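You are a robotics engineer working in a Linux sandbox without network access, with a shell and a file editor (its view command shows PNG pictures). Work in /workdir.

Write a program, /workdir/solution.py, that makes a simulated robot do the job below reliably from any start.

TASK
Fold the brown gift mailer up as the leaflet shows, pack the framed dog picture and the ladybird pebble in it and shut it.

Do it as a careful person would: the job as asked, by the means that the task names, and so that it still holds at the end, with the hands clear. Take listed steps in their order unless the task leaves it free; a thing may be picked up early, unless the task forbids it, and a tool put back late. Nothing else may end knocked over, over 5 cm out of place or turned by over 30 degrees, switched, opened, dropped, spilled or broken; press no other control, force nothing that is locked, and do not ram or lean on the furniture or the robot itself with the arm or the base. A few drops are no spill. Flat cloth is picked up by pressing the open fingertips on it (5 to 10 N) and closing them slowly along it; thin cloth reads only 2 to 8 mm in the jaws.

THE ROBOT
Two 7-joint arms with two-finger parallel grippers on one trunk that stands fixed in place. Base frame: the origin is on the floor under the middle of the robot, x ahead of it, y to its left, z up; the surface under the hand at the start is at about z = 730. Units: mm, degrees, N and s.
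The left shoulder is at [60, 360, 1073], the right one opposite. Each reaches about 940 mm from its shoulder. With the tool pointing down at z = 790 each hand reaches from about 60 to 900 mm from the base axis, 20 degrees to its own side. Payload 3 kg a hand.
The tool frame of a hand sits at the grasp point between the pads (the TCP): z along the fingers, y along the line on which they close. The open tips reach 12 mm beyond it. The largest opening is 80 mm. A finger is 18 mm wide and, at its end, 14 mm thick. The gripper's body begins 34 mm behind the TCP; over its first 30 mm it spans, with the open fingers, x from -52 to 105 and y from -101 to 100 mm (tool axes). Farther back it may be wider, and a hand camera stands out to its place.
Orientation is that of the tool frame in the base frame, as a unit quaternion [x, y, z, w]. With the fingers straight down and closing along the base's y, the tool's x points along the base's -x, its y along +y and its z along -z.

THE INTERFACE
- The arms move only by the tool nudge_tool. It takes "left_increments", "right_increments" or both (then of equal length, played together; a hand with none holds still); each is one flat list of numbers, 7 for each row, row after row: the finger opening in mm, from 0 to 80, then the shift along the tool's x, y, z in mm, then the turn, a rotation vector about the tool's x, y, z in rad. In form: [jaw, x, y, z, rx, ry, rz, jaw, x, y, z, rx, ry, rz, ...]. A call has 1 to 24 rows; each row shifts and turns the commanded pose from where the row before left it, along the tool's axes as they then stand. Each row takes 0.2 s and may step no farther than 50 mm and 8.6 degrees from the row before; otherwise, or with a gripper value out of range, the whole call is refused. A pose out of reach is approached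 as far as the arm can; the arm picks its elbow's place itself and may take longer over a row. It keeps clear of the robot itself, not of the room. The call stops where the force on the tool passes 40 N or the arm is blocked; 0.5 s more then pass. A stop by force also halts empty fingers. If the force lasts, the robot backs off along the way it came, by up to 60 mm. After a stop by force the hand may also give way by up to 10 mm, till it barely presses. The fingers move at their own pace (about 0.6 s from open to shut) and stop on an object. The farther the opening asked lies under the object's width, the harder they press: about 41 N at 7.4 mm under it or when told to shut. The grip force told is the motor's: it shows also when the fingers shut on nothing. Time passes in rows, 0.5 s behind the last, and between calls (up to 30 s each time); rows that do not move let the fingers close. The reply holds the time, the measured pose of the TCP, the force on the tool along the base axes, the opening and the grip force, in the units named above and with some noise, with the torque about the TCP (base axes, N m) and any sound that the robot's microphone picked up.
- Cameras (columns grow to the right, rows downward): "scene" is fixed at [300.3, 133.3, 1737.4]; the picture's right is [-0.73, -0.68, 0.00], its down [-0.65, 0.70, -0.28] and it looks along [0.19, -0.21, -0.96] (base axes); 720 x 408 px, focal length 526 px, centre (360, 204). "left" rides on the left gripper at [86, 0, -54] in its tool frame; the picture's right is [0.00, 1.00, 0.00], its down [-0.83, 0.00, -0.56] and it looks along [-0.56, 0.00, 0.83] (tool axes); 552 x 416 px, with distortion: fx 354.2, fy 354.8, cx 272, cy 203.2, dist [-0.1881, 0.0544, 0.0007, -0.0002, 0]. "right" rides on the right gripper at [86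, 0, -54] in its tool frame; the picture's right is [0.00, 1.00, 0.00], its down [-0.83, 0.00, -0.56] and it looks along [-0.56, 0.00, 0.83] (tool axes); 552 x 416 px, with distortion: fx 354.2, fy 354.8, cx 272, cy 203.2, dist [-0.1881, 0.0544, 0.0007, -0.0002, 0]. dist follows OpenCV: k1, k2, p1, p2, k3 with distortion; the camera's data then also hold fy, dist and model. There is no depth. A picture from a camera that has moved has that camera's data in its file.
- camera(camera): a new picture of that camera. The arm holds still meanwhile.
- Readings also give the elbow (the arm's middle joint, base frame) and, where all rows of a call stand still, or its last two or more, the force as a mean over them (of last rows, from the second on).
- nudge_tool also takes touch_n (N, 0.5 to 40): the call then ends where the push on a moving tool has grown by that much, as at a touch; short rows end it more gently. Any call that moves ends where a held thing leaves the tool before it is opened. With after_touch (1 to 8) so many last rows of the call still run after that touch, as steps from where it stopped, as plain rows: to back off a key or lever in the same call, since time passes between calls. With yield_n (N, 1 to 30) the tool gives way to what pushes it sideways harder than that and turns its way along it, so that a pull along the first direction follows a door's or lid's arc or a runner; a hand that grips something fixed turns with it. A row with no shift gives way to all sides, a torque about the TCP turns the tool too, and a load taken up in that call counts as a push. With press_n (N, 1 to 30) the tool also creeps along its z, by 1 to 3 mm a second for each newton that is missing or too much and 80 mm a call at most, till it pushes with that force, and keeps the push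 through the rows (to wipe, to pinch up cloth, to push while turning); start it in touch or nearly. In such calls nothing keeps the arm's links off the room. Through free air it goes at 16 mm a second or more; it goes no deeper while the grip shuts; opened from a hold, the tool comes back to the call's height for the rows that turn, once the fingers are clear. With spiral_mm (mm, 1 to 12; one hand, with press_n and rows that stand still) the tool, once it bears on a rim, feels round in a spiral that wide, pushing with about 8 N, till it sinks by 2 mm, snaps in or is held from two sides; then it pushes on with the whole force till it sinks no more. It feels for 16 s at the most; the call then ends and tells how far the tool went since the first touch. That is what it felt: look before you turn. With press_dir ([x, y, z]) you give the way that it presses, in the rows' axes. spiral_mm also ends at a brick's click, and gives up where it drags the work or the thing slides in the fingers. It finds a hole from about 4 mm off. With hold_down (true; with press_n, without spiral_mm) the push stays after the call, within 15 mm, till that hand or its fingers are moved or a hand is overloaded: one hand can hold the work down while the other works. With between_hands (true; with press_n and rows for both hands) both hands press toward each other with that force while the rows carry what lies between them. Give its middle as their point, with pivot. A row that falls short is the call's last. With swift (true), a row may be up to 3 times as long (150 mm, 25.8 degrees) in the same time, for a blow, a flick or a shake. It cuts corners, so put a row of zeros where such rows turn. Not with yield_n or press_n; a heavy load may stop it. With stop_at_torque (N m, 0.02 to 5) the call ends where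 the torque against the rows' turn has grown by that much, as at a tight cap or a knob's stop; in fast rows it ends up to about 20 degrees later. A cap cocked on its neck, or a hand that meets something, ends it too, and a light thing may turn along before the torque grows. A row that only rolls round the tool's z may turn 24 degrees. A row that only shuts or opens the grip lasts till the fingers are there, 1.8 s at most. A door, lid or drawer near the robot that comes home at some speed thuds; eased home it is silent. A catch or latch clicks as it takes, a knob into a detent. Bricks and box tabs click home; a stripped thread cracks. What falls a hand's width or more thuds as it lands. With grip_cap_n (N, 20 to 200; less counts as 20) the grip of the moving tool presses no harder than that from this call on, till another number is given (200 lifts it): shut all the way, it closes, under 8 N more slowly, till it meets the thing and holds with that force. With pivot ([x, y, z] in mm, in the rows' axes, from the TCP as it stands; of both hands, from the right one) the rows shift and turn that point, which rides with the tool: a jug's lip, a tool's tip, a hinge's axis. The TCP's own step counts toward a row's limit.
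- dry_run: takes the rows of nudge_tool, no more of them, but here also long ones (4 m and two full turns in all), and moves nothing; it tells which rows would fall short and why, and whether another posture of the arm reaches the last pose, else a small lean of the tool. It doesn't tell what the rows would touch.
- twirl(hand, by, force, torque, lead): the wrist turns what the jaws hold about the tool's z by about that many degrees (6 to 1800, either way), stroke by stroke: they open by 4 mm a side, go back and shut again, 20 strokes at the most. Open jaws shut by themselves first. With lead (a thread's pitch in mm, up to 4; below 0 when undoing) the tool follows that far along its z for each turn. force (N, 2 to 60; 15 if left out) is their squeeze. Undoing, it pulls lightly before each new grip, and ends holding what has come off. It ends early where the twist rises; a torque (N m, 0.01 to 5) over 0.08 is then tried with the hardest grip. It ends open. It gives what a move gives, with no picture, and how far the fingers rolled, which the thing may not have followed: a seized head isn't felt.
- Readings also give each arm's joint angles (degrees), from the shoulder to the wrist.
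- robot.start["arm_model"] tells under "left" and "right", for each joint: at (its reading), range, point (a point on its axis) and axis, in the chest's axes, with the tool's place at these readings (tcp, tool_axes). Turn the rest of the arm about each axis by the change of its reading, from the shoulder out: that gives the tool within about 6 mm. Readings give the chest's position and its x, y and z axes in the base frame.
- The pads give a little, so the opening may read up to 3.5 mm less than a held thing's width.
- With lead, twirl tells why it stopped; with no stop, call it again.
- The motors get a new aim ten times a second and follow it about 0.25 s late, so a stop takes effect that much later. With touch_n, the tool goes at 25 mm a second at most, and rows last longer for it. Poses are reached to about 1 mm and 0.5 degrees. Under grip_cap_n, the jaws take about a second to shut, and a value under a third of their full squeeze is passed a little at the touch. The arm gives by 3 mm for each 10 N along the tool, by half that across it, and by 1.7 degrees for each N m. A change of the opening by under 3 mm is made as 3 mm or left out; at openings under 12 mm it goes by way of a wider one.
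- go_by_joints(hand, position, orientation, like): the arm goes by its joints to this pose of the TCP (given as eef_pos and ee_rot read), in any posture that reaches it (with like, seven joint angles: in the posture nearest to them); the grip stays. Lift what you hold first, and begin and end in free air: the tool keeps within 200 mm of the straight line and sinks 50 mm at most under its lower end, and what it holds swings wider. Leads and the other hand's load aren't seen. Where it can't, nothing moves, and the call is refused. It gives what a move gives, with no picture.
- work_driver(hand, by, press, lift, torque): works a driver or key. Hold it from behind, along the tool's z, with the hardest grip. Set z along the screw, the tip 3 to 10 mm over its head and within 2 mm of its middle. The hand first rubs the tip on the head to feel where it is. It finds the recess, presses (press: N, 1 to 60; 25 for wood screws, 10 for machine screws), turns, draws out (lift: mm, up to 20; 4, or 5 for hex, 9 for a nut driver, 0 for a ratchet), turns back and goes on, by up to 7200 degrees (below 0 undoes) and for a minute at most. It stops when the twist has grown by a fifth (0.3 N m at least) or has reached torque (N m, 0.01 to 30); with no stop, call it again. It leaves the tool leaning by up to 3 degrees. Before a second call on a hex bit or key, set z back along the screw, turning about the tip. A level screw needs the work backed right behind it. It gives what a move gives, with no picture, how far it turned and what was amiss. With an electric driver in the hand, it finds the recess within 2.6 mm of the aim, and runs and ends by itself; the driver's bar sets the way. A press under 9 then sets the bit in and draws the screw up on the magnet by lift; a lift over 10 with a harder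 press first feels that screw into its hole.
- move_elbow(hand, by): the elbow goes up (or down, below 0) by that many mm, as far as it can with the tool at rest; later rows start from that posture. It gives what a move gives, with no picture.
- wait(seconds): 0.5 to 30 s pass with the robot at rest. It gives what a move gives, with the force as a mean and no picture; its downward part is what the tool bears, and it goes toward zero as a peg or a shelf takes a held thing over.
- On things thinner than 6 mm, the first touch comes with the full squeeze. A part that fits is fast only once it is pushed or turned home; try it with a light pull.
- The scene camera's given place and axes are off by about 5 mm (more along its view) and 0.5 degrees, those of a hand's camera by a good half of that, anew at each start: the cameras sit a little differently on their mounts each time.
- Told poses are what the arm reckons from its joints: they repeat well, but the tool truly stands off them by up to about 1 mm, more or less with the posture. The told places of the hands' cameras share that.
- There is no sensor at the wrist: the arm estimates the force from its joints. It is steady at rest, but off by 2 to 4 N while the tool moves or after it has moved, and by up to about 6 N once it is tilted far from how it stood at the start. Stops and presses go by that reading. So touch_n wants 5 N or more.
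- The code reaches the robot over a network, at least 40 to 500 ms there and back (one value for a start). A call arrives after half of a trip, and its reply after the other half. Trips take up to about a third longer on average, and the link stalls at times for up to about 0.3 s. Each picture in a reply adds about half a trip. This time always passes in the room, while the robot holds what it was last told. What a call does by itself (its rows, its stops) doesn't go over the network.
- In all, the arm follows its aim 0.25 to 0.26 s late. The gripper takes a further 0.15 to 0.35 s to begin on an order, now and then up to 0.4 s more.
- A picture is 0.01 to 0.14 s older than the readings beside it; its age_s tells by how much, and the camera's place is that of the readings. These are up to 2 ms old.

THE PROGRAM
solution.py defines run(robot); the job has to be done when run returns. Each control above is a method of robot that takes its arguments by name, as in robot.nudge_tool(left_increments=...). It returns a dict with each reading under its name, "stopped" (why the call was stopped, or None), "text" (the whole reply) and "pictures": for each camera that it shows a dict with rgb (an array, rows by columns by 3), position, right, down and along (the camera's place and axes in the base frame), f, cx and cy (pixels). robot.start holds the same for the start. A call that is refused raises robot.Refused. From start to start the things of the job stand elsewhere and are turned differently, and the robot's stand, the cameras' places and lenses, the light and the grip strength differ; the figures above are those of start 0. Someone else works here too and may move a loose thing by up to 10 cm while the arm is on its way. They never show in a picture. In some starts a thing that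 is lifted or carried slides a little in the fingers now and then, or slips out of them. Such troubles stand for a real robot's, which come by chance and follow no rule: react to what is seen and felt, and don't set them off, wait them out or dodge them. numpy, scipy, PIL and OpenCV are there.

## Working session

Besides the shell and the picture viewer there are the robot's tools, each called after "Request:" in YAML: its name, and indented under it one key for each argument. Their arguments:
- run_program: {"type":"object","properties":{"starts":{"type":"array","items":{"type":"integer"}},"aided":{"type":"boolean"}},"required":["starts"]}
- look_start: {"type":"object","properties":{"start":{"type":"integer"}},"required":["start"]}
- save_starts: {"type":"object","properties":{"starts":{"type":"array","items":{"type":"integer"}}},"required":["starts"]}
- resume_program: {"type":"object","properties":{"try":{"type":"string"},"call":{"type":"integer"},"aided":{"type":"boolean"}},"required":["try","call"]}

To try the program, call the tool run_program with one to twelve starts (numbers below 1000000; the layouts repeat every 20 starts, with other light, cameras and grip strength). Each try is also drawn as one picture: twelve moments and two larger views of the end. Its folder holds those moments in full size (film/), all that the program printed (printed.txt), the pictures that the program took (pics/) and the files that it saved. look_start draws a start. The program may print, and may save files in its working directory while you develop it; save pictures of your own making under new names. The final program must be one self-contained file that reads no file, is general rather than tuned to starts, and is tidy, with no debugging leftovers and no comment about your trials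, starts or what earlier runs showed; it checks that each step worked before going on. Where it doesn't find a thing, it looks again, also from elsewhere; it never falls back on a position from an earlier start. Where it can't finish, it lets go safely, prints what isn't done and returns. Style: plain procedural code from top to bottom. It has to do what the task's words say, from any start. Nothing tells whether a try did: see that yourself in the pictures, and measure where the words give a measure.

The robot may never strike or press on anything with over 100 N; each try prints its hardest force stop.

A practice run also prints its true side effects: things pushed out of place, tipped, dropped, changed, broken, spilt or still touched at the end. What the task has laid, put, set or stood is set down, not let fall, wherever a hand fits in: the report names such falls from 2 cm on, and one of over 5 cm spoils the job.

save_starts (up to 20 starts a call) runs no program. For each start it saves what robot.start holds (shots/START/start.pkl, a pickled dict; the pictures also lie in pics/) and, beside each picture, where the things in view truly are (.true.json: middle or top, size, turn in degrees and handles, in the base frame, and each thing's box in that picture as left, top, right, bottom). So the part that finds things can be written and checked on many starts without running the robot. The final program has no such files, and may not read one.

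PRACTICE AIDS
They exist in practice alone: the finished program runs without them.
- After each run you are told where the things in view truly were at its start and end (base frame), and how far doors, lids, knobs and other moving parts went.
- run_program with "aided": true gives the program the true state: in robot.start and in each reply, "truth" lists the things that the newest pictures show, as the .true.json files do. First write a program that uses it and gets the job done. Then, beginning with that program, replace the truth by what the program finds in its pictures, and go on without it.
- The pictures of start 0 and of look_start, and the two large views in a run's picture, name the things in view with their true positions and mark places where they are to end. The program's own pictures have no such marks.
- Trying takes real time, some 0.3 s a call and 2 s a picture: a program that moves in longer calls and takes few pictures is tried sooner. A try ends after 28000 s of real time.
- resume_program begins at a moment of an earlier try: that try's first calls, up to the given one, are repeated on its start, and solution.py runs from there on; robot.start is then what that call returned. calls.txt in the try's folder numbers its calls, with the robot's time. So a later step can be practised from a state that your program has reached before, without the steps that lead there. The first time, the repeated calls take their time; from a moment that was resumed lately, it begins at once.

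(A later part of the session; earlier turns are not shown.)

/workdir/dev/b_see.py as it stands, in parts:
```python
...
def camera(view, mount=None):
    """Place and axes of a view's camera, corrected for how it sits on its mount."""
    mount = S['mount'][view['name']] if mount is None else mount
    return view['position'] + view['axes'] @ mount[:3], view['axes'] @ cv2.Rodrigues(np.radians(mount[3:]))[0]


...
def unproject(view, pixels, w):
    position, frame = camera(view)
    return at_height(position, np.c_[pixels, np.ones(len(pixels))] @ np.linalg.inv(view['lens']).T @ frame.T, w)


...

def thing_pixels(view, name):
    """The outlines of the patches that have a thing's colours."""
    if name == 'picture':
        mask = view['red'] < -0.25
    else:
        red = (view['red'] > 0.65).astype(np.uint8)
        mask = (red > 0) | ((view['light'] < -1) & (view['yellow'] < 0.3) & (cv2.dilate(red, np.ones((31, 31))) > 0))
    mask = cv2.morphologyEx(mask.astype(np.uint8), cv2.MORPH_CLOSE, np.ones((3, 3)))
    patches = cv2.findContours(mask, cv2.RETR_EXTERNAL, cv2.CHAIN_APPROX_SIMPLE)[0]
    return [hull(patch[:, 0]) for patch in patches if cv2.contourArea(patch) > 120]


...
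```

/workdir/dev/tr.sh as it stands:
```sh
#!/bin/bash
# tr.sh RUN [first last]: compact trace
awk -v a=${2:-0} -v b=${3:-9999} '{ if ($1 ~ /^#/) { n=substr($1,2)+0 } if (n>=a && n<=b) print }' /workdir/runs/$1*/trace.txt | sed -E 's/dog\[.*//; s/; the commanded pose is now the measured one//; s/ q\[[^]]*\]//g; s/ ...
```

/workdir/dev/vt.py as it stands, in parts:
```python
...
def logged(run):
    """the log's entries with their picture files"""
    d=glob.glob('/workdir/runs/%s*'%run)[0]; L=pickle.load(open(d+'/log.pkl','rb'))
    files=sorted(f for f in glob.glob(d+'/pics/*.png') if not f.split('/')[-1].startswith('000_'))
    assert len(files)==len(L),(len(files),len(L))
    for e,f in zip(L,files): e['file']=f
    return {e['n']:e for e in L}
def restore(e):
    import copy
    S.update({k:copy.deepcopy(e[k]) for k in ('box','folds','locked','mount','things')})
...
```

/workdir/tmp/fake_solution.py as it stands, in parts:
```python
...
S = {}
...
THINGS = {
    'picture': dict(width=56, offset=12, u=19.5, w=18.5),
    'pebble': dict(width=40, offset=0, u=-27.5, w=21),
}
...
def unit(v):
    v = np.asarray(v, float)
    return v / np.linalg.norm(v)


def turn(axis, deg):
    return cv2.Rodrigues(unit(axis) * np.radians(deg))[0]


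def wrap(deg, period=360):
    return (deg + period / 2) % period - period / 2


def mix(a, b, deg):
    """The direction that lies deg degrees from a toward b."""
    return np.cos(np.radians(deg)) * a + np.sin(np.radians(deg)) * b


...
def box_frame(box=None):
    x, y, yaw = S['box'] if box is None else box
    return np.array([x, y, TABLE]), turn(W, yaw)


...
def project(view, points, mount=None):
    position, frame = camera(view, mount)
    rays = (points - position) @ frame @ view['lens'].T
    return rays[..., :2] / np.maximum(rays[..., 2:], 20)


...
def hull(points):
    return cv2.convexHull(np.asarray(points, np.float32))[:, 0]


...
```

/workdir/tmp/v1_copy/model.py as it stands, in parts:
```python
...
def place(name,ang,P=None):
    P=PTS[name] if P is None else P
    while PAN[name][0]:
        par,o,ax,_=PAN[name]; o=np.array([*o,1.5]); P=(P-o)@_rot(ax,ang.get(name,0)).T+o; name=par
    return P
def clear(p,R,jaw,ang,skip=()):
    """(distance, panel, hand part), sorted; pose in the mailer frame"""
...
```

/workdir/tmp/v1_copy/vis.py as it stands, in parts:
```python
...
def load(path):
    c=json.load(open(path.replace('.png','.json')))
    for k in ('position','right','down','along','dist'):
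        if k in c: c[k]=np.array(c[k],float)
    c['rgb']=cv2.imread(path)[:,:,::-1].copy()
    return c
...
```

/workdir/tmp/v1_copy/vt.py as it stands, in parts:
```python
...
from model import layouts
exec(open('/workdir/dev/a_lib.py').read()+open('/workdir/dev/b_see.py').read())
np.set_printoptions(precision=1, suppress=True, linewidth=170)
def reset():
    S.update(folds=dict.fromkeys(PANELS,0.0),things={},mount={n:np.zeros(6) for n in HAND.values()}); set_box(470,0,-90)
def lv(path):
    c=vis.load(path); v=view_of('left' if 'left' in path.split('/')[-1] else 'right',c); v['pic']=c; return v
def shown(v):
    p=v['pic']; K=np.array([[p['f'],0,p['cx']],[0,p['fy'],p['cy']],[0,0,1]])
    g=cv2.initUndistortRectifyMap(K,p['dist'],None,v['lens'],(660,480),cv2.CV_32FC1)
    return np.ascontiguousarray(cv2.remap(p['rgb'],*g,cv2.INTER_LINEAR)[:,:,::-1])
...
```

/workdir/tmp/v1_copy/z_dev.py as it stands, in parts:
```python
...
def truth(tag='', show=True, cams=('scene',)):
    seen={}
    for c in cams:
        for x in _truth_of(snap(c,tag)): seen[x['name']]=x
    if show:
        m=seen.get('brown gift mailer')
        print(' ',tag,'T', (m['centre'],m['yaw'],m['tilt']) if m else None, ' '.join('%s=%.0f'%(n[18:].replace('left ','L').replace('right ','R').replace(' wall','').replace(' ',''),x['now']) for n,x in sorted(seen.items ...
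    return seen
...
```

View /workdir/tmp/m.png

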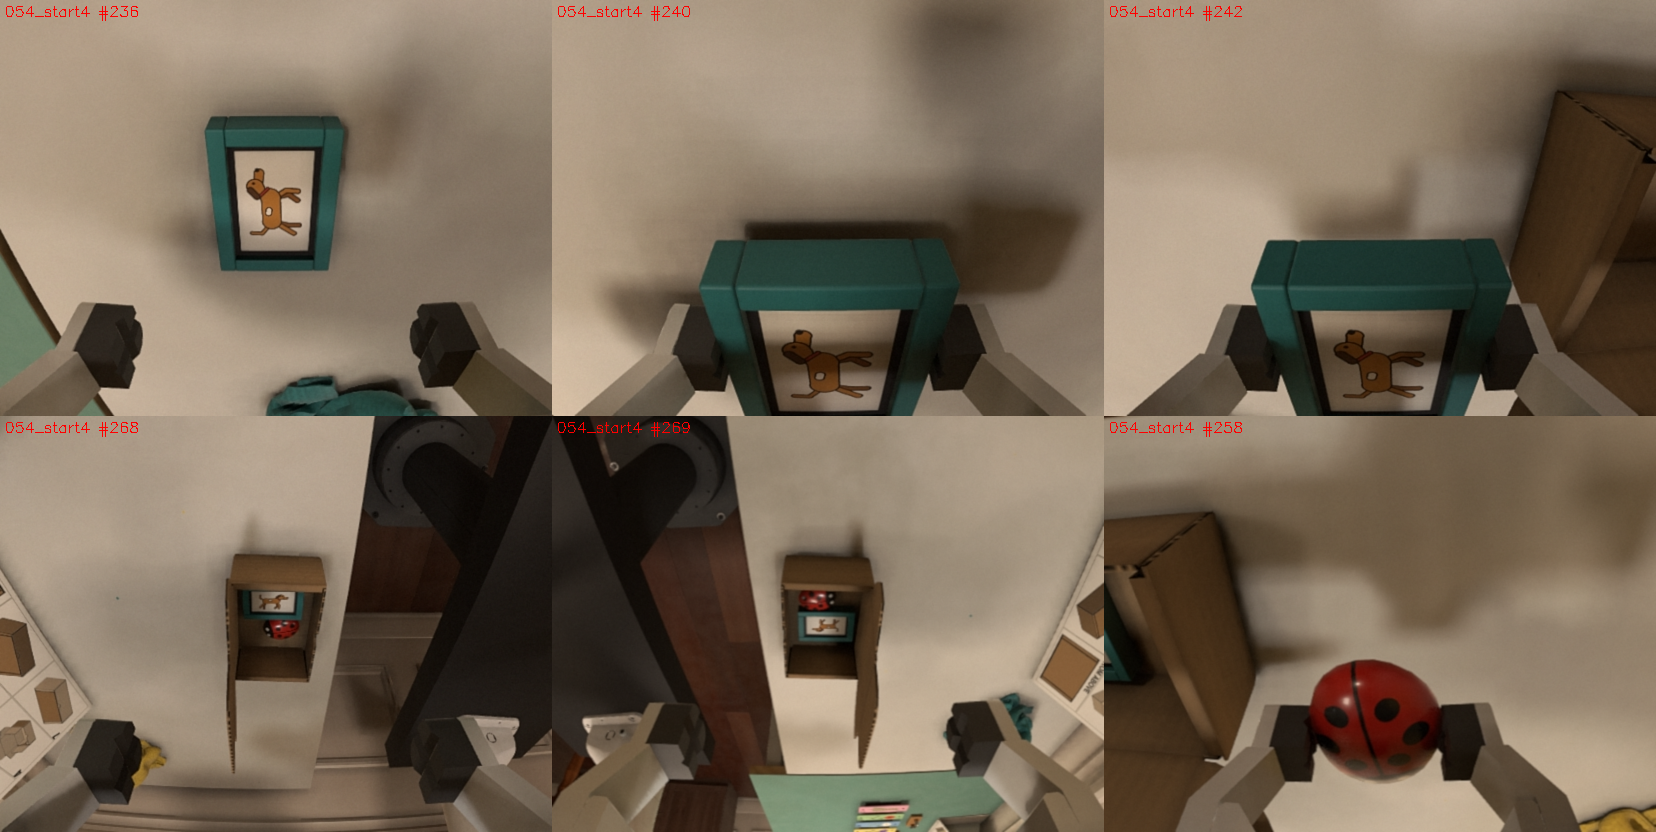

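```bash
cd /workdir/dev; cat > /workdir/tmp/peb.py <<'EOF'
import sys; sys.path.insert(0,'/workdir/dev')
from vt import *
reset()
data=[]
for run in ['054_start13','054_start12','054_start11','054_start4','054_start2','054_start8']:
    L=logged(run)
    for n,e in L.items():
        if e['cam']=='scene': continue
        if not any(k in e['where'] for k in ('pick','set_aside','pack:1030','pack:1024')) or 'seek' in e['where']: continue
        T=[t for t in e['truth'] if 'pebble' in t['name']]
        if not T: continue
        restore(e); v=lv(e['file']); t=T[0]
        out=[]
        for thr in (0.65,):
            m=cv2.morphologyEx((v['red']>thr).astype(np.uint8),cv2.MORPH_CLOSE,np.ones((7,7)))
            P=[hull(p[:,0]) for p in cv2.findContours(m,cv2.RETR_EXTERNAL,cv2.CHAIN_APPROX_SIMPLE)[0] if cv2.contourArea(p)>400]
            c=project(v,np.array(t['centre'],float))
            P=[p for p in P if np.linalg.norm(p.mean(0)-c)<60]
            if P: data.append((run,n,e['where'].split('>photo')[0][-18:],dict(name=v['name'],lens=v['lens'],position=v['position'],axes=v['axes']),e['mount'],max(P,key=cv2.contourArea),t))
pickle.dump(data,open('/workdir/tmp/peb.pkl','wb')); print(len(data), data[0][-1])
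EOF
python3 /workdir/tmp/peb.py
cat > /workdir/tmp/peb2.py <<'EOF'
import sys; sys.path.insert(0,'/workdir/dev')
from vt import *
reset()
data=[d for d in pickle.load(open('/workdir/tmp/peb.pkl','rb')) if cv2.contourArea(d[5])>2500]
def shape(p):
    a,b,c,cut,egg,zc=p
    P=np.array([mix(mix(U,V,ar),W,up) for ar in range(0,360,15) for up in (-40,-20,0,20,40,60,80)])
    x=np.minimum(P[:,0],cut); r=np.sqrt(np.maximum(1-x*x,0))/np.maximum(np.hypot(P[:,1],P[:,2]),1e-6)
    r=np.where(P[:,0]>cut,r*np.minimum(1,np.hypot(P[:,1],P[:,2])/1e-3),1)
    return np.c_[x*a,P[:,1]*r*b*(1+egg*x),P[:,2]*r*c+zc]
def mis(pts,place,z,v,patch):
    s=hull(project(v,np.array([place[0],place[1],z])+pts@turn(W,place[2]).T))
    c=cv2.intersectConvexConvex(s,patch)[0]; return 1-c/(cv2.contourArea(s)+cv2.contourArea(patch)-c)
def tot(p,flip):
    pts=shape(p); r=0
    for run,n,w,v,m,patch,t in data:
        S['mount']=m; r+=mis(pts,[*t['centre'][:2],t['yaw']+flip],t['centre'][2],v,patch)
    return r/len(data)
for flip in (0,180): print(flip,tot([26,20,9.5,0.7,0,0],flip))
flip=min((0,180),key=lambda f:tot([26,20,9.5,0.7,0,0],f))
x0=np.array([26,20,9.5,0.7,0,0]); r=minimize(tot,x0,(flip,),'Nelder-Mead',options=dict(initial_simplex=x0+np.eye(7,6)*[1,1,1,.1,.05,1],maxfev=400))
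print(np.round(r.x,2).tolist(),r.fun,len(data))
pts=shape(r.x)
for run,n,w,v,m,patch,t in data:
    S['mount']=m; z=t['centre'][2]; x,y=t['centre'][:2]
    st=min(([x,y,a] for a in range(0,360,15)),key=lambda pl:mis(pts,pl,z,v,patch))
    f=minimize(lambda pl:mis(pts,pl,z,v,patch),st,method='Nelder-Mead',options=dict(initial_simplex=st+3*np.eye(4,3),xatol=.2,fatol=1e-3))
    print(run[9:],n,w,'err',f.x[:2]-[x,y],'%.0f'%wrap(f.x[2]-t['yaw']-flip),'%.2f'%f.fun)
EOF
python3 /workdir/tmp/peb2.py
```

```text
41 {'name': 'ladybird pebble', 'centre': [536.0, 242.0, 740.0], 'size': [52.0, 40.0, 20.0], 'yaw': -96.0, 'tilt': 0, 'foot_top_z': [730.0, 749.0]}
0 0.18086703931031822
180 0.22670501144787997
[25.68, 19.5, 6.64, 0.6, -0.02, -1.86] 0.1245967962275097 41
13 19 aside:622>pick:593 err [0.1 1.3] -0 0.05
13 23 aside:622>pick:603 err [-1.2  3.2] -7 0.09
13 26 set_aside:627 err [-0.5  0.3] 1 0.05
13 278 pack:1020>pick:593 err [-0.4  0.1] -1 0.04
13 282 pack:1020>pick:603 err [-2.   0.8] 2 0.07
13 284 pack:1024 err [-2.9 -0.7] 0 0.12
13 287 pack:1030 err [-0.6 -0.7] 0 0.03
12 19 aside:622>pick:593 err [-2.1  0.4] 1 0.03
12 23 aside:622>pick:603 err [-3.8  0.7] -12 0.15
12 26 set_aside:627 err [-0.5 -1.4] 0 0.03
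12 330 pack:1020>pick:593 err [-1.  -1.4] -2 0.02
12 334 pack:1020>pick:603 err [-0.8 -0.7] 4 0.06
12 336 pack:1024 err [-1.1 -1.3] 6 0.08
12 339 pack:1030 err [-0.7 -1.4] 2 0.05
11 19 aside:622>pick:593 err [-0.8 -2.4] -3 0.03
11 23 aside:622>pick:603 err [-1.8 -1.3] -5 0.10
11 26 set_aside:627 err [ 1.9 -1.6] -1 0.03
11 252 pack:1020>pick:593 err [ 1.9 -1.8] -1 0.03
11 256 pack:1020>pick:603 err [ 1.2 -1. ] 10 0.06
11 258 pack:1024 err [ 0.9 -1. ] 10 0.08
4 19 aside:622>pick:593 err [0.9 2.2] -0 0.17
4 23 aside:622>pick:603 err [ 1.3 -0.8] -1 0.08
4 26 set_aside:627 err [1.1 0.2] -1 0.03
4 252 pack:1020>pick:593 err [1.  0.3] 0 0.03
4 256 pack:1020>pick:603 err [-0.1  1.1] 4 0.08
4 258 pack:1024 err [0.6 0.9] 6 0.09
4 261 pack:1030 err [ 1.5 -0.5] 1 0.03
2 19 aside:622>pick:593 err [ 0.6 -1.5] -2 0.03
2 23 aside:622>pick:603 err [ 0.3 -1.3] -5 0.12
2 26 set_aside:627 err [2.2 1.2] -1 0.04
2 267 pack:1020>pick:593 err [-2.2 -0.7] -157 0.12
2 271 pack:1020>pick:603 err [2.  1.1] -4 0.07
2 273 pack:1024 err [1.5 1.4] 7 0.07
2 276 pack:1030 err [-2.2  0.9] 149 0.11
8 19 aside:622>pick:593 err [-0.5 -0.1] -0 0.04
8 23 aside:622>pick:603 err [-0.6  1.8] -2 0.07
8 26 set_aside:627 err [ 0.4 -2.4] -1 0.03
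8 268 pack:1020>pick:593 err [-0.1 -2. ] -1 0.03
8 272 pack:1020>pick:603 err [-2.3 -0.4] 3 0.08
8 274 pack:1024 err [-2.  -1.2] 12 0.09
8 277 pack:1030 err [-0.2 -1.6] -1 0.05
```

```bash
cd /workdir/dev; cat > /workdir/tmp/pm.py <<'EOF'
import sys; sys.path.insert(0,'/workdir/dev')
from vt import *
reset(); rows_=[]
for run,n in (('054_start2',267),('054_start2',276),('054_start4',19),('054_start12',23),('054_start4',268),('054_start2',283)):
    L=logged(run); e=L[n]; restore(e); v=lv(e['file']); t=[t for t in e['truth'] if 'pebble' in t['name']][0]
    c=project(v,np.array(t['centre'],float)).astype(int); h=100 if n==23 else 70
    sl=np.s_[max(0,c[1]-h):c[1]+h,c[0]-h:c[0]+h]
    g=lambda a:cv2.cvtColor(np.clip(np.nan_to_num(a)*255,0,255).astype(np.uint8),cv2.COLOR_GRAY2BGR)
    ims=[shown(v),g(v['red']/2),g((v['red']>0.65)*1.),g((v['red']>0.85)*1.),g(v['light']/3+1)]
    rows_.append(np.vstack([cv2.resize(i[sl],(180,180)) for i in ims]))
cv2.imwrite('/workdir/tmp/m.png',np.hstack(rows_))
EOF
python3 /workdir/tmp/pm.py
```

```text
(no output)
```

View /workdir/tmp/m.png

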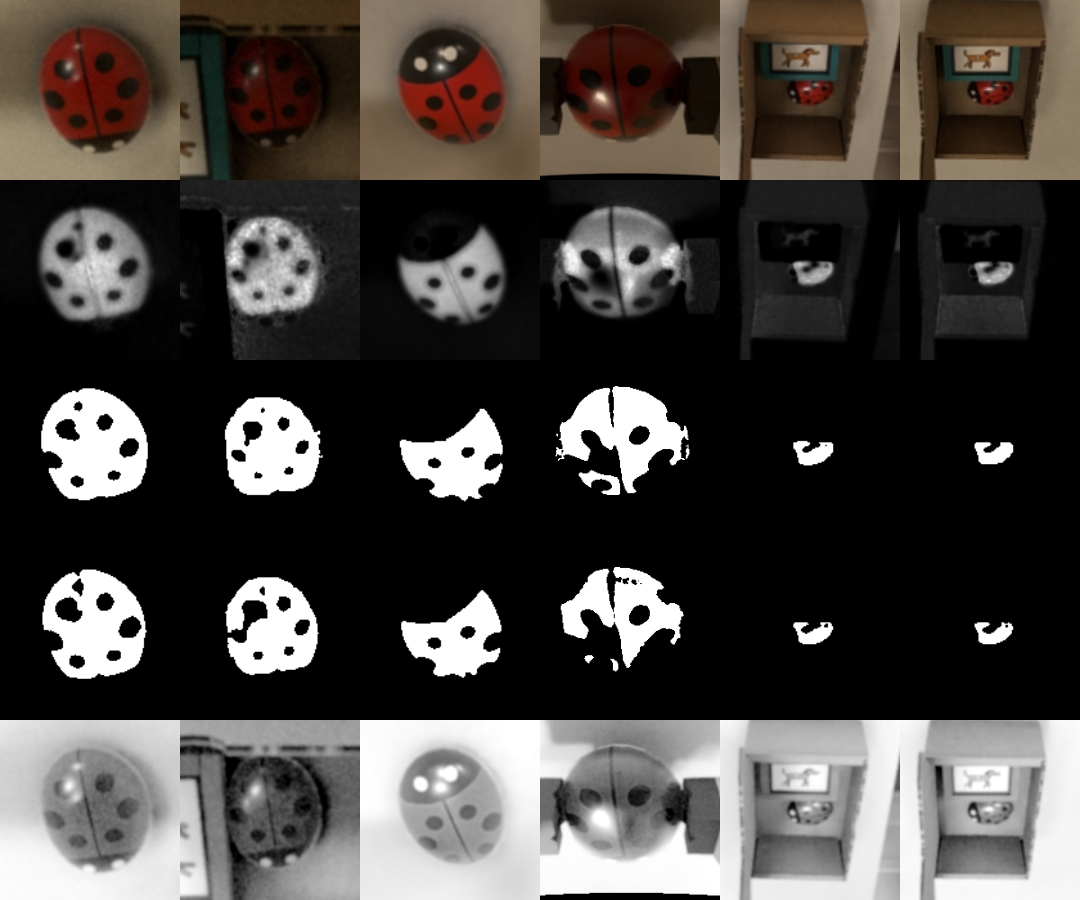

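```bash
cd /workdir/dev; python3 - <<'EOF'
s=open('b_see.py').read()
i=s.index('def thing_pixels')
s=s[:i]+'''def patches(view, name):
    """The outlines of the patches that have the colour of the picture's frame or of the pebble's back."""
    mask = view['red'] < -0.25 if name == 'picture' else view['red'] > 0.7
    mask = cv2.morphologyEx(mask.astype(np.uint8), cv2.MORPH_CLOSE, np.ones((5, 5)))
    outlines = cv2.findContours(mask, cv2.RETR_EXTERNAL, cv2.CHAIN_APPROX_SIMPLE)[0]
    return [hull(outline[:, 0]) for outline in outlines if cv2.contourArea(outline) > 100]


CORNERS = np.array([(x, y, w) for x in (-39, 39) for y in (-28, 28) for w in (0, 16)], float)
BALL = np.array([mix(U, mix(V, W, around), along) for along in range(54, 181, 9) for around in range(0, 360, 15)])


def coloured_part(view, name, place, floor):
    """The outline in a view of a thing's coloured part; the pebble's black head lies toward its x."""
    origin, frame = box_frame(place)
    points = CORNERS
    if name == 'pebble':
        radii = np.array([26, 20, 9.0])
        eye = frame.T @ (camera(view)[0] - origin) - (floor + 9.5) * W
        points = BALL[BALL @ (eye / radii) > 0] * radii + 9.5 * W
    return hull(project(view, origin + floor * W + points @ frame.T))


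def fit_thing(view, name, patch, floor, starts, window=None):
    """The least mismatch between a patch and a thing that lies at this height over the table, and its place (x, y, yaw)."""
    def mismatch(place):
        shape, seen = coloured_part(view, name, place, floor), patch
        if window is not None:
            shape, seen = (cv2.intersectConvexConvex(outline, window)[1] for outline in (shape, seen))
        if shape is None or seen is None:
            return 1
        common = cv2.intersectConvexConvex(shape, seen)[0]
        return 1 - common / (cv2.contourArea(shape) + cv2.contourArea(seen) - common)

    fits = [minimize(mismatch, start, method='Nelder-Mead', options=dict(initial_simplex=start + np.eye(4, 3) * (3, 3, 8), xatol=0.3, fatol=2e-3))
            for start in sorted(starts, key=mismatch)[:3]]
    best = min(fits, key=lambda fit: fit.fun)
    return best.fun, best.x


def find_thing(views, name, floor=0):
    """The place (x, y, yaw) of a thing that lies at this height over the table, or None."""
    def middle(view, outline):
        return np.array(cv2.minAreaRect(unproject(view, outline, floor + 9)[:, :2].astype(np.float32))[0])

    best, least = None, 0.22
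    for view in views:
        for patch in patches(view, name):
            seen = middle(view, patch)
            if not (150 < seen[0] < 1000 and abs(seen[1]) < 650):
                continue
            yaws = range(0, 180 if name == 'picture' else 360, 15)
            shapes = [coloured_part(view, name, (*seen, yaw), floor) for yaw in yaws]
            if 0.5 < cv2.contourArea(patch) / cv2.contourArea(shapes[0]) < 2:
                starts = [np.r_[2 * seen - middle(view, shape), yaw] for shape, yaw in zip(shapes, yaws)]
                mismatch, place = fit_thing(view, name, patch, floor, starts)
                if mismatch < least:
                    best, least = place, mismatch
    return best
'''
open('b_see.py','w').write(s)
EOF
cat > /workdir/tmp/peb3.py <<'EOF'
import sys; sys.path.insert(0,'/workdir/dev')
from vt import *
reset()
_ft=fit_thing; last=[]
def ft(*a,**k):
    r=_ft(*a,**k); last.append(r[0]); return r
import vt; vt.fit_thing=ft
for run in sys.argv[1:]:
    L=logged(run); truth={}
    for n,e in L.items():
        for t in e['truth']:
            for k,q in (('pebble','pebble'),('picture','dog')):
                if q in t['name']: truth[k]=t
        if e['cam']=='scene': continue
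        w=e['where'].split('>photo')[0]
        if not any(k in w for k in ('survey','pick:593','set_aside:627','pack:1030')) or 'seek' in w: continue
        restore(e); v=lv(e['file']); o=''
        for k in THINGS:
            last.clear(); t0=time.time(); p=find_thing([v],k,3 if '1030' in w else 0); t=truth.get(k)
            if p is not None and t: o+=' | %s %s %.0f q%.2f %.1fs'%(k,p[:2]-t['centre'][:2],wrap(p[2]-t['yaw'],180),min(last),time.time()-t0)
            elif last: o+=' | %s no %.2f'%(k,min(last))
        print(run[9:],n,w[-14:],o)
EOF
python3 /workdir/tmp/peb3.py 054_start2 054_start4 054_start12 054_start13
```

```text
2 2 survey:554  | picture [3.9 2.5] 1 q0.07 0.0s
2 3 survey:554  | pebble no 0.23
2 5 survey:556  | picture [-2.1  5.2] -1 q0.06 0.0s
2 6 survey:556  | picture [  5.1 -14.1] 1 q0.13 0.0s
2 8 e:622>pick:593  | picture [1.2 0.7] -0 q0.05 0.0s
2 15 set_aside:627  | picture [1.5 0.8] 0 q0.05 0.0s
2 19 e:622>pick:593  | pebble [ 0.1 -1.1] -6 q0.10 0.0s
2 26 set_aside:627  | pebble [2.2 0.6] -3 q0.11 0.0s
2 251 :1020>pick:593  | picture [1.2 1.1] -1 q0.05 0.0s
2 260 pack:1030  | picture [6.8 0.9] 0 q0.09 0.0s
2 267 :1020>pick:593  | pebble [2.6 0.7] -4 q0.10 0.0s
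2 276 pack:1030  | picture [ 7.1 -0.5] 0 q0.05 0.0s | pebble [3.1 0.3] -0 q0.06 0.0s
4 2 survey:554  | picture [0.3 1.3] -1 q0.06 0.0s
4 3 survey:554  | pebble no 0.30
4 5 survey:556  | picture [ 0.2 -1.7] 1 q0.06 0.0s
4 6 survey:556  | picture [2.  5.9] -8 q0.18 0.0s
4 8 e:622>pick:593  | picture [0.4 1.4] 0 q0.05 0.0s
4 15 set_aside:627  | picture [1.4 0.8] -0 q0.05 0.0s
4 19 e:622>pick:593  | pebble [0.6 3.3] 1 q0.18 0.0s
4 26 set_aside:627  | pebble [ 1.2 -0.3] -4 q0.10 0.0s
4 236 :1020>pick:593  | picture [1.  0.4] -0 q0.05 0.0s
4 245 pack:1030  | picture [ 3.5 -0. ] 1 q0.07 0.0s
4 252 :1020>pick:593  | pebble [ 1.2 -0. ] -2 q0.11 0.0s
4 261 pack:1030  | picture [ 5.  -1.2] 0 q0.04 0.0s | pebble [ 1.3 -1. ] 1 q0.06 0.0s
12 2 survey:554  | picture [-1.4  0.8] 2 q0.10 0.0s
12 3 survey:554  | pebble [-1.7 -1.5] -6 q0.21 0.0s
12 5 survey:556 
12 6 survey:556  | picture [-0.7 -3.5] -7 q0.18 0.0s
12 8 e:622>pick:593  | picture [ 1.3 -0.2] 1 q0.02 0.0s
12 15 set_aside:627  | picture [-0.2 -0.5] 0 q0.04 0.0s
12 19 e:622>pick:593  | pebble [-2.7  0.6] -2 q0.09 0.0s
12 26 set_aside:627  | pebble [-0.8 -1.6] 2 q0.08 0.0s
12 314 :1020>pick:593  | picture [ 0.  -1.1] 0 q0.03 0.0s
12 323 pack:1030  | picture [ 5.5 -1.8] 1 q0.08 0.0s
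12 330 :1020>pick:593  | pebble [-1.2 -1.5] 0 q0.07 0.0s
12 339 pack:1030  | picture [ 2.5 -2.5] 1 q0.04 0.0s | pebble [-1.  -1.9] 3 q0.03 0.0s
13 2 survey:554  | picture [ 0.7 -0.9] -0 q0.09 0.0s
13 3 survey:554  | pebble no 0.23
13 5 survey:556 
13 6 survey:556  | picture [-1.  -4.4] -0 q0.19 0.0s | pebble no 0.43
13 8 e:622>pick:593  | picture [1.6 0.3] 0 q0.03 0.0s
13 15 set_aside:627  | picture [ 1.7 -1. ] 0 q0.04 0.0s
13 19 e:622>pick:593  | pebble [-0.1  1.6] 1 q0.12 0.0s
13 26 set_aside:627  | pebble [-0.8  0.3] 2 q0.11 0.0s
13 262 :1020>pick:593  | picture [ 1.7 -0.7] 0 q0.03 0.0s
13 271 pack:1030  | picture [ 7.8 -0.8] 2 q0.11 0.0s
13 278 :1020>pick:593  | pebble [-0.4 -0.3] -2 q0.11 0.0s
13 287 pack:1030  | picture [ 4.9 -0.5] 0 q0.06 0.0s | pebble [-0.6 -0.9] 2 q0.05 0.0s
```

```bash
cd /workdir/dev; cat > /workdir/tmp/peb.py <<'EOF'
import sys; sys.path.insert(0,'/workdir/dev')
from vt import *
reset()
data=[]
for run in ['054_start13','054_start12','054_start11','054_start4','054_start2','054_start8']:
    L=logged(run); t=None; m0=[e for e in L.values() if 'pick' in e['where']][0]['mount']
    for n,e in L.items():
        if e['cam']=='scene': continue
        if not any(k in e['where'] for k in ('survey','pick:593','set_aside:627','pack:1030')) or 'seek' in e['where']: continue
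        T=[t for t in e['truth'] if 'pebble' in t['name']]
        if not T: continue
        restore(e); S['mount']=m0; v=lv(e['file']); t=T[0]
        c=project(v,np.array(t['centre'],float))
        P=[p for p in patches(v,'pebble') if np.linalg.norm(p.mean(0)-c)<60]
        if P: data.append((run,n,e['where'].split('>photo')[0][-18:],dict(name=v['name'],lens=v['lens'],position=v['position'],axes=v['axes']),m0,max(P,key=cv2.contourArea),t))
pickle.dump(data,open('/workdir/tmp/peb.pkl','wb')); print(len(data))
EOF
python3 /workdir/tmp/peb.py
cat > /workdir/tmp/peb2.py <<'EOF'
import sys; sys.path.insert(0,'/workdir/dev')
from vt import *
reset()
data=pickle.load(open('/workdir/tmp/peb.pkl','rb'))
def shp(p,place,z,v):
    a,b,c,cut,zc,low,slant=p
    o=np.array([place[0],place[1],z+zc]); F=turn(W,place[2]); r=np.array([a,b,c]); eye=F.T@(camera(v)[0]-o)
    B=np.array([mix(U,mix(V,W,ar),al) for al in np.linspace(cut,180,15) for ar in range(0,360,15)]) if 0 else None
    al=np.radians(np.linspace(cut+slant*np.sin(AR),180,15)); B=np.stack([np.cos(al),np.sin(al)*np.cos(AR),np.sin(al)*np.sin(AR)],-1).reshape(-1,3)
    B=B[(B@unit(eye/r)>low)]
    return hull(project(v,o+(B*r)@F.T))
AR=np.radians(np.arange(0,360,10))
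def mis(p,place,z,v,patch):
    s=shp(p,place,z,v); c=cv2.intersectConvexConvex(s,patch)[0]; return 1-c/(cv2.contourArea(s)+cv2.contourArea(patch)-c)
def one(p,d):
    run,n,w,v,m,patch,t=d; S['mount']=m; pl=np.array([*t['centre'][:2],t['yaw']]); z=t['centre'][2]
    s=shp(p,pl,z,v); M=lambda h:(lambda q:np.array([q['m10'],q['m01']])/q['m00'])(cv2.moments(h))
    s=(s+M(patch)-M(s)).astype(np.float32); c=cv2.intersectConvexConvex(s,patch)[0]; return 1-c/(cv2.contourArea(s)+cv2.contourArea(patch)-c)
tot=lambda p:np.mean([one(p,d) for d in data])
x0=np.array([26,20,9,54,0,0,0.]); print(tot(x0))
r=minimize(tot,x0,method='Nelder-Mead',options=dict(initial_simplex=x0+np.eye(8,7)*[1,1,1,5,1,.1,5],maxfev=600))
print(np.round(r.x,2).tolist(),r.fun,len(data))
for d in data:
    run,n,w,v,m,patch,t=d;S['mount']=m; z=t['centre'][2]; x,y=t['centre'][:2]
    st=np.array([x,y,t['yaw']])
    f=minimize(lambda pl:mis(r.x,pl,z,v,patch),st,method='Nelder-Mead',options=dict(initial_simplex=st+3*np.eye(4,3),xatol=.2,fatol=1e-3))
    print(run[9:],n,w,'err',f.x[:2]-[x,y],'%.0f'%wrap(f.x[2]-t['yaw']),'%.2f'%f.fun,int(cv2.contourArea(patch)),end=' ; ' if n%2 else '\n')
EOF
python3 /workdir/tmp/peb2.py
```

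```text
30
0.14608939195106535
[25.07, 18.72, 9.84, 64.74, 1.45, 0.15, -6.85] 0.05966682009697557 30
13 3 survey:554 err [-2.1 -1.2] 3 0.08 707 ; 13 6 survey:556 err [-3.7 -6.5] -64 0.34 1042
13 19 aside:622>pick:593 err [0.4 3.4] 1 0.04 5444 ; 13 26 set_aside:627 err [-2.8  0.4] 2 0.03 5198
13 278 pack:1020>pick:593 err [-2.4  0.8] 1 0.03 5261
13 287 pack:1030 err [-2.3 -0.6] 4 0.06 4324 ; 12 3 survey:554 err [-4.2 -1.4] 5 0.05 776 ; 12 19 aside:622>pick:593 err [-2.3  2.6] 3 0.02 5246 ; 12 26 set_aside:627 err [-2.7 -1.3] 2 0.02 5197
12 330 pack:1020>pick:593 err [-3.  -0.8] 1 0.03 5183
12 339 pack:1030 err [-2.4 -1.4] 6 0.09 4361 ; 11 3 survey:554 err [-0.7 -3.5] 0 0.09 666 ; 11 19 aside:622>pick:593 err [-0.  -0.4] -1 0.02 5834 ; 11 26 set_aside:627 err [-0.4 -1.4] 1 0.03 5751
11 252 pack:1020>pick:593 err [-0.3 -1.3] 2 0.02 5890
4 3 survey:554 err [-2.8 -3.7] -1 0.12 520 ; 4 19 aside:622>pick:593 err [-1.3 -1.9] 1 0.03 3936 ; 4 26 set_aside:627 err [-1.   0.5] 1 0.03 5014
4 252 pack:1020>pick:593 err [-1.   0.5] 1 0.03 5087
4 261 pack:1030 err [ 0.3 -0.6] 1 0.07 4191 ; 2 3 survey:554 err [-0.5 -2.6] 4 0.09 785 ; 2 19 aside:622>pick:593 err [1.7 0.5] -1 0.02 5633 ; 2 26 set_aside:627 err [-0.   1.5] 0 0.03 5396
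2 267 pack:1020>pick:593 err [0.5 1.5] -1 0.03 5624 ; 2 276 pack:1030 err [1.7 0.2] 0 0.07 4569
8 3 survey:554 err [-2.9 -3.7] 6 0.04 896 ; 8 19 aside:622>pick:593 err [-0.   1.6] 2 0.03 5746 ; 8 26 set_aside:627 err [-1.8 -2.1] 3 0.03 5634
8 268 pack:1020>pick:593 err [-2.1 -1.2] 3 0.03 5580
8 277 pack:1030 err [-1.7 -1.4] 1 0.07 4577 ; 
```

```bash
cd /workdir/dev; python3 - <<'EOF'
s=open('b_see.py').read()
s=s.replace("for along in range(54, 181, 9) for around in range(0, 360, 15)","for along in np.linspace(61, 180, 15) for around in range(0, 360, 10)")
s=s.replace("""        radii = np.array([26, 20, 9.0])
        eye = frame.T @ (camera(view)[0] - origin) - (floor + 9.5) * W
        points = BALL[BALL @ (eye / radii) > 0] * radii + 9.5 * W
""","""        radii = np.array([25, 19, 10])
        eye = frame.T @ (camera(view)[0] - origin) - (floor + 10) * W
        points = BALL[BALL @ unit(eye / radii) > 0.15] * radii + 10 * W
""")
s=s.replace("best, least = None, 0.22","best, least = None, 0.25")
open('b_see.py','w').write(s)
EOF
python3 /workdir/tmp/peb3.py 054_start2 054_start4 054_start12 054_start13 054_start8 054_start11 | grep pebble | sed -E 's/\| picture[^|]*//; s/ 0\.[0-9]s//' | paste - - | cut -c1-200; W=210 DROP='s/ \|\| T/ T/; s/ (Lback|Lfront|Rback|Rfront)ear=[0-9]+//g' ./tr.sh 054_start12 124 136
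```

```text
2 3 survey:554  | pebble [2.9 2.8] -3 q0.08	2 19 e:622>pick:593  | pebble [ 1.3 -0.4] -2 q0.03
2 26 set_aside:627  | pebble [0.8 1.8] 4 q0.04	2 267 :1020>pick:593  | pebble [1.3 1.6] 1 q0.04
2 276 pack:1030  | pebble [2.9 0.3] 1 q0.09	4 3 survey:554  | pebble [-5.7 -3.2] 0 q0.17
4 19 e:622>pick:593  | pebble [-0.5 -0.8] 2 q0.04	4 26 set_aside:627  | pebble [-0.1  0.5] 1 q0.03
4 252 :1020>pick:593  | pebble [-0.2  0.5] 1 q0.03	4 261 pack:1030  | pebble [ 1.6 -0.7] 5 q0.08
12 3 survey:554  | pebble [-2.8 -3.2] 5 q0.07	12 19 e:622>pick:593  | pebble [-2.3  1.7] 2 q0.03
12 26 set_aside:627  | pebble [-2.  -1.4] 1 q0.04	12 330 :1020>pick:593  | pebble [-2.3 -1. ] 1 q0.04
12 339 pack:1030  | pebble [-1.5 -1.3] 2 q0.11	13 3 survey:554  | pebble [-1.4 -0. ] -1 q0.09
13 6 survey:556  | pebble no 0.31	13 19 e:622>pick:593  | pebble [0.3 2.4] 1 q0.03
13 26 set_aside:627  | pebble [-1.8  0.8] 4 q0.03	13 278 :1020>pick:593  | pebble [-1.5  0.8] 2 q0.04
13 287 pack:1030  | pebble [-1.3 -0.5] 2 q0.08	8 3 survey:554  | pebble [2.2 2.9] 3 q0.04
8 19 e:622>pick:593  | pebble [-0.3  0.9] 1 q0.03	8 26 set_aside:627  | pebble [-1.  -2.2] 1 q0.03
8 268 :1020>pick:593  | pebble [-1.3 -1.5] 1 q0.02	8 277 pack:1030  | pebble [-0.8 -1.1] 1 q0.09
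11 3 survey:554  | pebble [-1.4 -3.5] -2 q0.11	11 19 e:622>pick:593  | pebble [-0.3 -1.2] -1 q0.03
11 26 set_aside:627  | pebble [ 0.7 -1.5] -1 q0.04	11 252 :1020>pick:593  | pebble [ 0.6 -1.4] 1 q0.03
#124 cam left fold_ears:905>locate:538 T[442.   2. 733.] y-90.0 t1 Lbackear=-12 Lfrontear=-29 lid=7 Rbackear=-12 Rinner=7 
   fit 0.78 [441.3   2.8 270.2] front=76 back=87 lid=8 
#125 t292 fold_ears:907>hold_front:852  |l tip[-90.5 -62.2 125.7] F[-2 2 1] o44.0 g0  T[442.   2. 733.] y-90.0 t1 back=88 front=76 Lbackear=-12 Lfrontear=-29 lid=7 
#126 t294 go_by fold_ears:907>hold_front:853>ready:197  |l tip[-90.4 -62. 124.4] F[-2 1 0] o44.0 g0  T[442.   2. 733.] y-90.0 t1 back=88 front=76 Lbackear=-12 Lfrontear=-29 lid=7 
#127 t295 fold_ears:907>hold_front:854  |l tip[-53.5 -62.3 85.9] F[1 2 0] o44.0 g0  T[442.   2. 733.] y-90.0 t1 back=88 front=76 Lbackear=-12 Lfrontear=-29 lid=7 
#128 t298 fold_ears:907>hold_front:856  |l tip[-54.7 -52.5 40.6] F[1 2 0] o2.8 g38  T[442.   2. 733.] y-90.0 t1 back=85 front=88 Lbackear=-12 Lfrontear=-29 lid=6 Router=-3 
#129 t299 fold_ears:907>hold_front:857  |l tip[-54.7 -52.5 40.2] F[ 0 0 19] o2.8 g38  T[442.   3. 732.] y-90.0 t0 back=84 front=88 Lbackear=-12 Lfrontear=-29 lid=6 
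#130 t300 fold_ears:907>hold_front:860>locate:534>retire:507  |r tip[225.4 -0.4 319.9] F[1 1 0] o80.0 g0  T[442.   3. 732.] y-90.0 t0 back=84 front=88 Lbackear=-12 Lfrontear=-29 lid=6 
#131 cam right fold_ears:907>hold_front:860>locate:538 T[442.   3. 732.] y-90.0 t0 back=84 front=88 Lbackear=-12 Lfrontear=-29 lid=6 
   fit 0.69 [441.8   5.4 270.4] front=89 back=83 lid=8 
#132 t304 go_by fold_ears:908>fold_front_ear:876>ready:197  |r tip[147.2 -84.7 124.6] F[ 2 0 -1] o80.0 g0  T[442.   3. 732.] y-90.0 t0 back=84 front=88 Lbackear=-12 Lfrontear=-29 lid=6 Rinner=7 
#133 t305 fold_ears:908>fold_front_ear:877  |r tip[147.5 -86. 55. ] F[ 0 0 -1] o80.0 g0  T[442.   3. 732.] y-90.0 t0 back=84 front=88 Lbackear=-12 Lfrontear=-29 lid=6 Rinner=7 
#134 t308 fold_ears:908>fold_front_ear:879  |r tip[158.7 -33.3 26.2] F[ 1 -1 1] o79.7 g0 STOP row 10 (left hand): the force on the tool passed its limit at 40 N (the readings are from after the stop); the comma
TROUBLE 6 fold the right ears call 134 row 10 (left hand): the force on the tool passed its limit at 40 N (the readings are from after the stop); the commande ['fold_ears:908', 'fold_front_ear:879']
#135 cam scene  T[444.   5. 732.] y-89.0 t0 back=82 front=88 Lbackear=-12 Lfrontear=-29 Rbackear=-12 Rinner=8 
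#136 t311 let_go:1163  |r tip[159.3 -32.9 86.1] F[ 1 1 -1] o80.0 g0  T[444.   4. 732.] y-89.0 t0 back=82 front=88 Lbackear=-12 Lfrontear=-29 Rbackear=-12 Rinner=8 
```

```bash
cd /workdir/dev; grep -E "^#(129|132|133|134|244|280) " ../runs/054_start12/trace.txt | cut -c1-330;  W=200 DROP='s/ \|\| T/ T/; s/ (Lback|Lfront|Rback|Rfront)ear=[0-9]+//g; s/fold_side:[0-9]+>//' ./tr.sh 054_start12 238 244;  W=200 DROP='s/ \|\| T/ T/; s/ (Lback|Lfront|Rback|Rfront)ear=[0-9]+//g; s/fold_side:[0-9]+>//' ./tr.sh 054_start12 268 281; grep -h "hold_front:857" ../runs/054_*/trace.txt | sed -E 's/.*tip\[([^]]*)\] F\[([^]]*)\] o([0-9.]+) g([0-9]+).*/\2 g\4;/' | tr -d '\n'
```

```text
#129 t299 nudge fold_ears:907>hold_front:857  |l tip[-54.7 -52.5 40.2] F[ 0 0 19] o2.8 g38 q[ -5 31 49 148 55 -8 -109]  || T[442.   3. 732.] y-90.0 t0 back=84 front=88 Lbackear=-12 Lfrontear=-29 lid=6 dog[382, -395, 738]/180/0 pebble[387, 396, 740]/5/0
#132 t304 go_by fold_ears:908>fold_front_ear:876>ready:197  |r tip[147.2 -84.7 124.6] F[ 2 0 -1] o80.0 g0 q[ 22 -5 15 162 3 23 33]  || T[442.   3. 732.] y-90.0 t0 back=84 front=88 Lbackear=-12 Lfrontear=-29 lid=6 Rinner=7 dog[382, -395, 738]/180/0 pebble[387, 396, 740]/5/0
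#133 t305 nudge fold_ears:908>fold_front_ear:877  |r tip[147.5 -86. 55. ] F[ 0 0 -1] o80.0 g0 q[ 26 10 8 160 -9 10 42]  || T[442.   3. 732.] y-90.0 t0 back=84 front=88 Lbackear=-12 Lfrontear=-29 lid=6 Rinner=7 dog[382, -395, 738]/180/0 pebble[387, 396, 740]/5/0
#134 t308 nudge fold_ears:908>fold_front_ear:879  |r tip[158.7 -33.3 26.2] F[ 1 -1 1] o79.7 g0 q[ 22 20 6 152 -11 8 38] STOP stopped in row 10 (left hand): the force on the tool passed its limit at 40 N (the readings are from after the stop); the commanded pose is  || T[443.   5. 732.] y-89.0 t0 back=82 front=88 Lbackear=-12 Lfr
#244 t570 go_by fold_side:993>raise_side:943>ready:197  |r tip[227.3 -12. 320.3] F[0 2 2] o80.0 g0 q[ 21 -26 -3 147 8 56 -76] STOP stopped (left hand): the force on the tool passed its limit at 40 N (the readings are from after the stop); the commanded pose is now the me || T[441.   8. 732.] y-87.0 t1 back=89 front=89 Lbackear=8
#280 t640 nudge fold_side:997>close_side:975  |r tip[119. -15.6 112.7] F[2 0 1] o79.4 g0 q[ 43 7 -9 149 2 24 30] STOP stopped in row 14 (left hand): the force on the tool passed its limit at 40 N (the readings are from after the stop); the commanded pose is  || T[441.   1. 732.] y-89.0 t0 front=89 Lbackear=89 Lfrontear=89 Linner
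#238 t561 go_by hold_front:853>ready:197  |l tip[-89.8 -61.7 124.6] F[1 1 1] o43.7 g0  T[441.   6. 732.] y-88.0 t0 back=88 front=89 Linner=90 Louter=90 Ltop=89 lid=5 
#239 t563 hold_front:854  |l tip[-53.5 -62.9 86.1] F[ 2 3 -1] o43.7 g0  T[441.   6. 732.] y-88.0 t0 back=88 front=89 Linner=90 Louter=90 Ltop=89 lid=5 
#240 t566 hold_front:856  |l tip[-55.3 -52.4 40.7] F[2 2 2] o2.8 g38  T[440.   7. 732.] y-87.0 t0 back=89 front=89 Linner=90 Louter=90 Ltop=89 lid=5 
#241 t567 hold_front:857  |l tip[-55.5 -52.3 40.4] F[ 1 0 17] o2.8 g37  T[441.   7. 732.] y-87.0 t0 back=89 front=89 Linner=90 Louter=90 Ltop=89 lid=5 
#242 t568 hold_front:860>locate:534>retire:507  |r tip[224.2 -10.1 320.3] F[0 1 1] o80.0 g0  T[441.   7. 732.] y-87.0 t0 back=89 front=89 Linner=90 Louter=90 Ltop=89 lid=5 
#243 cam right hold_front:860>locate:538 T[441.   8. 732.] y-87.0 t0 back=89 front=89 Linner=90 Louter=90 Ltop=89 lid=5 
   fit 0.79 [441.4  10.  272.9] lid=4 
#244 t570 go_by raise_side:943>ready:197  |r tip[227.3 -12. 320.3] F[0 2 2] o80.0 g0 STOP stopped (left hand): the force on the tool passed its limit at 40 N (the readings are from after the stop); th
TROUBLE 9 lock the right side call 244 stopped (left hand): the force on the tool passed its limit at 40 N (the readings are from after the stop); the commanded pose is  ['fold_side:993', 'raise_side:
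#268 t612 raise_side:945  |r tip[187.2 -13.8 43.7] F[-4 1 3] o80.0 g0 |l tip[-51.9 -53.6 80.6] F[2 3 0] o2.8 g38  T[439.   0. 772.] y-89.0 t1 back=89 front=90 Linner=90 Louter=90 Ltop=89 Rinner=8 Rout
#269 t614 raise_side:947  |r tip[161.4 -14.2 33.4] F[-1 1 1] o80.0 g0  T[439.   0. 772.] y-89.0 t1 back=89 front=90 Linner=90 Louter=90 Ltop=89 Rinner=8 Router=-3 
#270 t616 raise_side:948  |l tip[-51.2 -52.5 41. ] F[3 4 7] o2.8 g38  T[440.  -1. 733.] y-89.0 t1 back=89 front=90 Linner=90 Louter=90 Ltop=89 Rinner=14 Rtop=6 
#271 t620 raise_side:951  |r tip[ 78.7 -14. 114.8] F[2 2 1] o19.8 g0  T[441.   0. 732.] y-89.0 t0 front=89 Linner=90 Louter=90 Ltop=89 lid=5 Rinner=22 Router=74 Rtop=11 
#272 t624 wait raise_side:952>pause:206   T[440.   0. 732.] y-89.0 t0 front=89 Linner=90 Louter=90 Ltop=89 lid=5 Rinner=19 Router=76 Rtop=9 
#273 t626 raise_side:953  |r tip[181.7 -15. 72.9] F[-1 2 1] o65.4 g0  T[441.   0. 732.] y-89.0 t0 back=89 front=89 Linner=90 Louter=90 Ltop=89 Rinner=12 Router=40 Rtop=5 
#274 t628 raise_side:954  |r tip[202.2 -14.8 182. ] F[1 3 0] o79.4 g0  T[440.   0. 732.] y-89.0 t0 back=89 front=89 Linner=90 Louter=90 Ltop=89 lid=5 Rinner=12 
#275 t630 go_by check_fold:546>locate:534>retire:506>ready:197  |r tip[225.2 -3.4 319.9] F[-1 1 1] o79.4 g0  T[441.   0. 732.] y-89.0 t0 back=89 front=89 Linner=90 Louter=90 Ltop=89 lid=5 Router=40 
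#276 t631 check_fold:546>locate:534>retire:507  |r tip[225. -3.4 319.9] F[0 2 2] o79.4 g0  T[441.   0. 732.] y-89.0 t0 back=89 front=89 Linner=90 Louter=90 Ltop=89 lid=5 Router=40 
#277 cam right check_fold:546>locate:538 T[441.   0. 732.] y-89.0 t0 back=89 front=89 Linner=90 Louter=90 Ltop=89 lid=5 
   fit 0.84 [439.8   0.3 271.2] lid=4 Router=44 Rtop=5 
#278 t634 go_by close_side:968>ready:197  |r tip[273.9 -14.7 142.9] F[1 3 2] o79.4 g0  T[440.   0. 732.] y-89.0 t0 back=89 front=89 Linner=90 Louter=90 Ltop=89 lid=5 Rinner=12 
#279 t636 close_side:969  |r tip[274.2 -13.5 42.4] F[0 2 2] o79.4 g0  T[441.   0. 732.] y-89.0 t0 back=89 front=89 Linner=90 Louter=90 Ltop=89 lid=5 Rinner=12 Rtop=5 
#280 t640 close_side:975  |r tip[119. -15.6 112.7] F[2 0 1] o79.4 g0 STOP row 14 (left hand): the force on the tool passed its limit at 40 N (the readings are from after the stop); the commanded pose 
TROUBLE 9 lock the right side call 280 row 14 (left hand): the force on the tool passed its limit at 40 N (the readings are from after the stop); the commande ['fold_side:997', 'close_side:975']
#281 cam scene  T[441.   0. 732.] y-89.0 t0 back=89 front=88 Linner=90 Louter=90 Ltop=89 Rinner=19 Router=87 Rtop=10 
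 0 0 20 g23; 1 1 12 g23; 0 -1 18 g23;-5 -1 11 g23; 0 0 19 g38;2 1 9 g38; 3 -2 12 g38; 2 0 12 g38; 1 0 17 g37;4 3 5 g38;3 3 6 g38; 0 0 11 g30;-2 -1 11 g30;-1 -1 12 g30; 5 3 15 g30; 4 2 12 g41; 1 -4 13 g41; 2 -2 14 g40; 0 -3 14 g41;-6 -6 28 g38; 5 -5 18 g38;-4 1 10 g38;-3 -3 17 g38; 2 -4 19 g39; 1 -4 13 g39; 3 -2 11 g38;2 1 6 g40;
```

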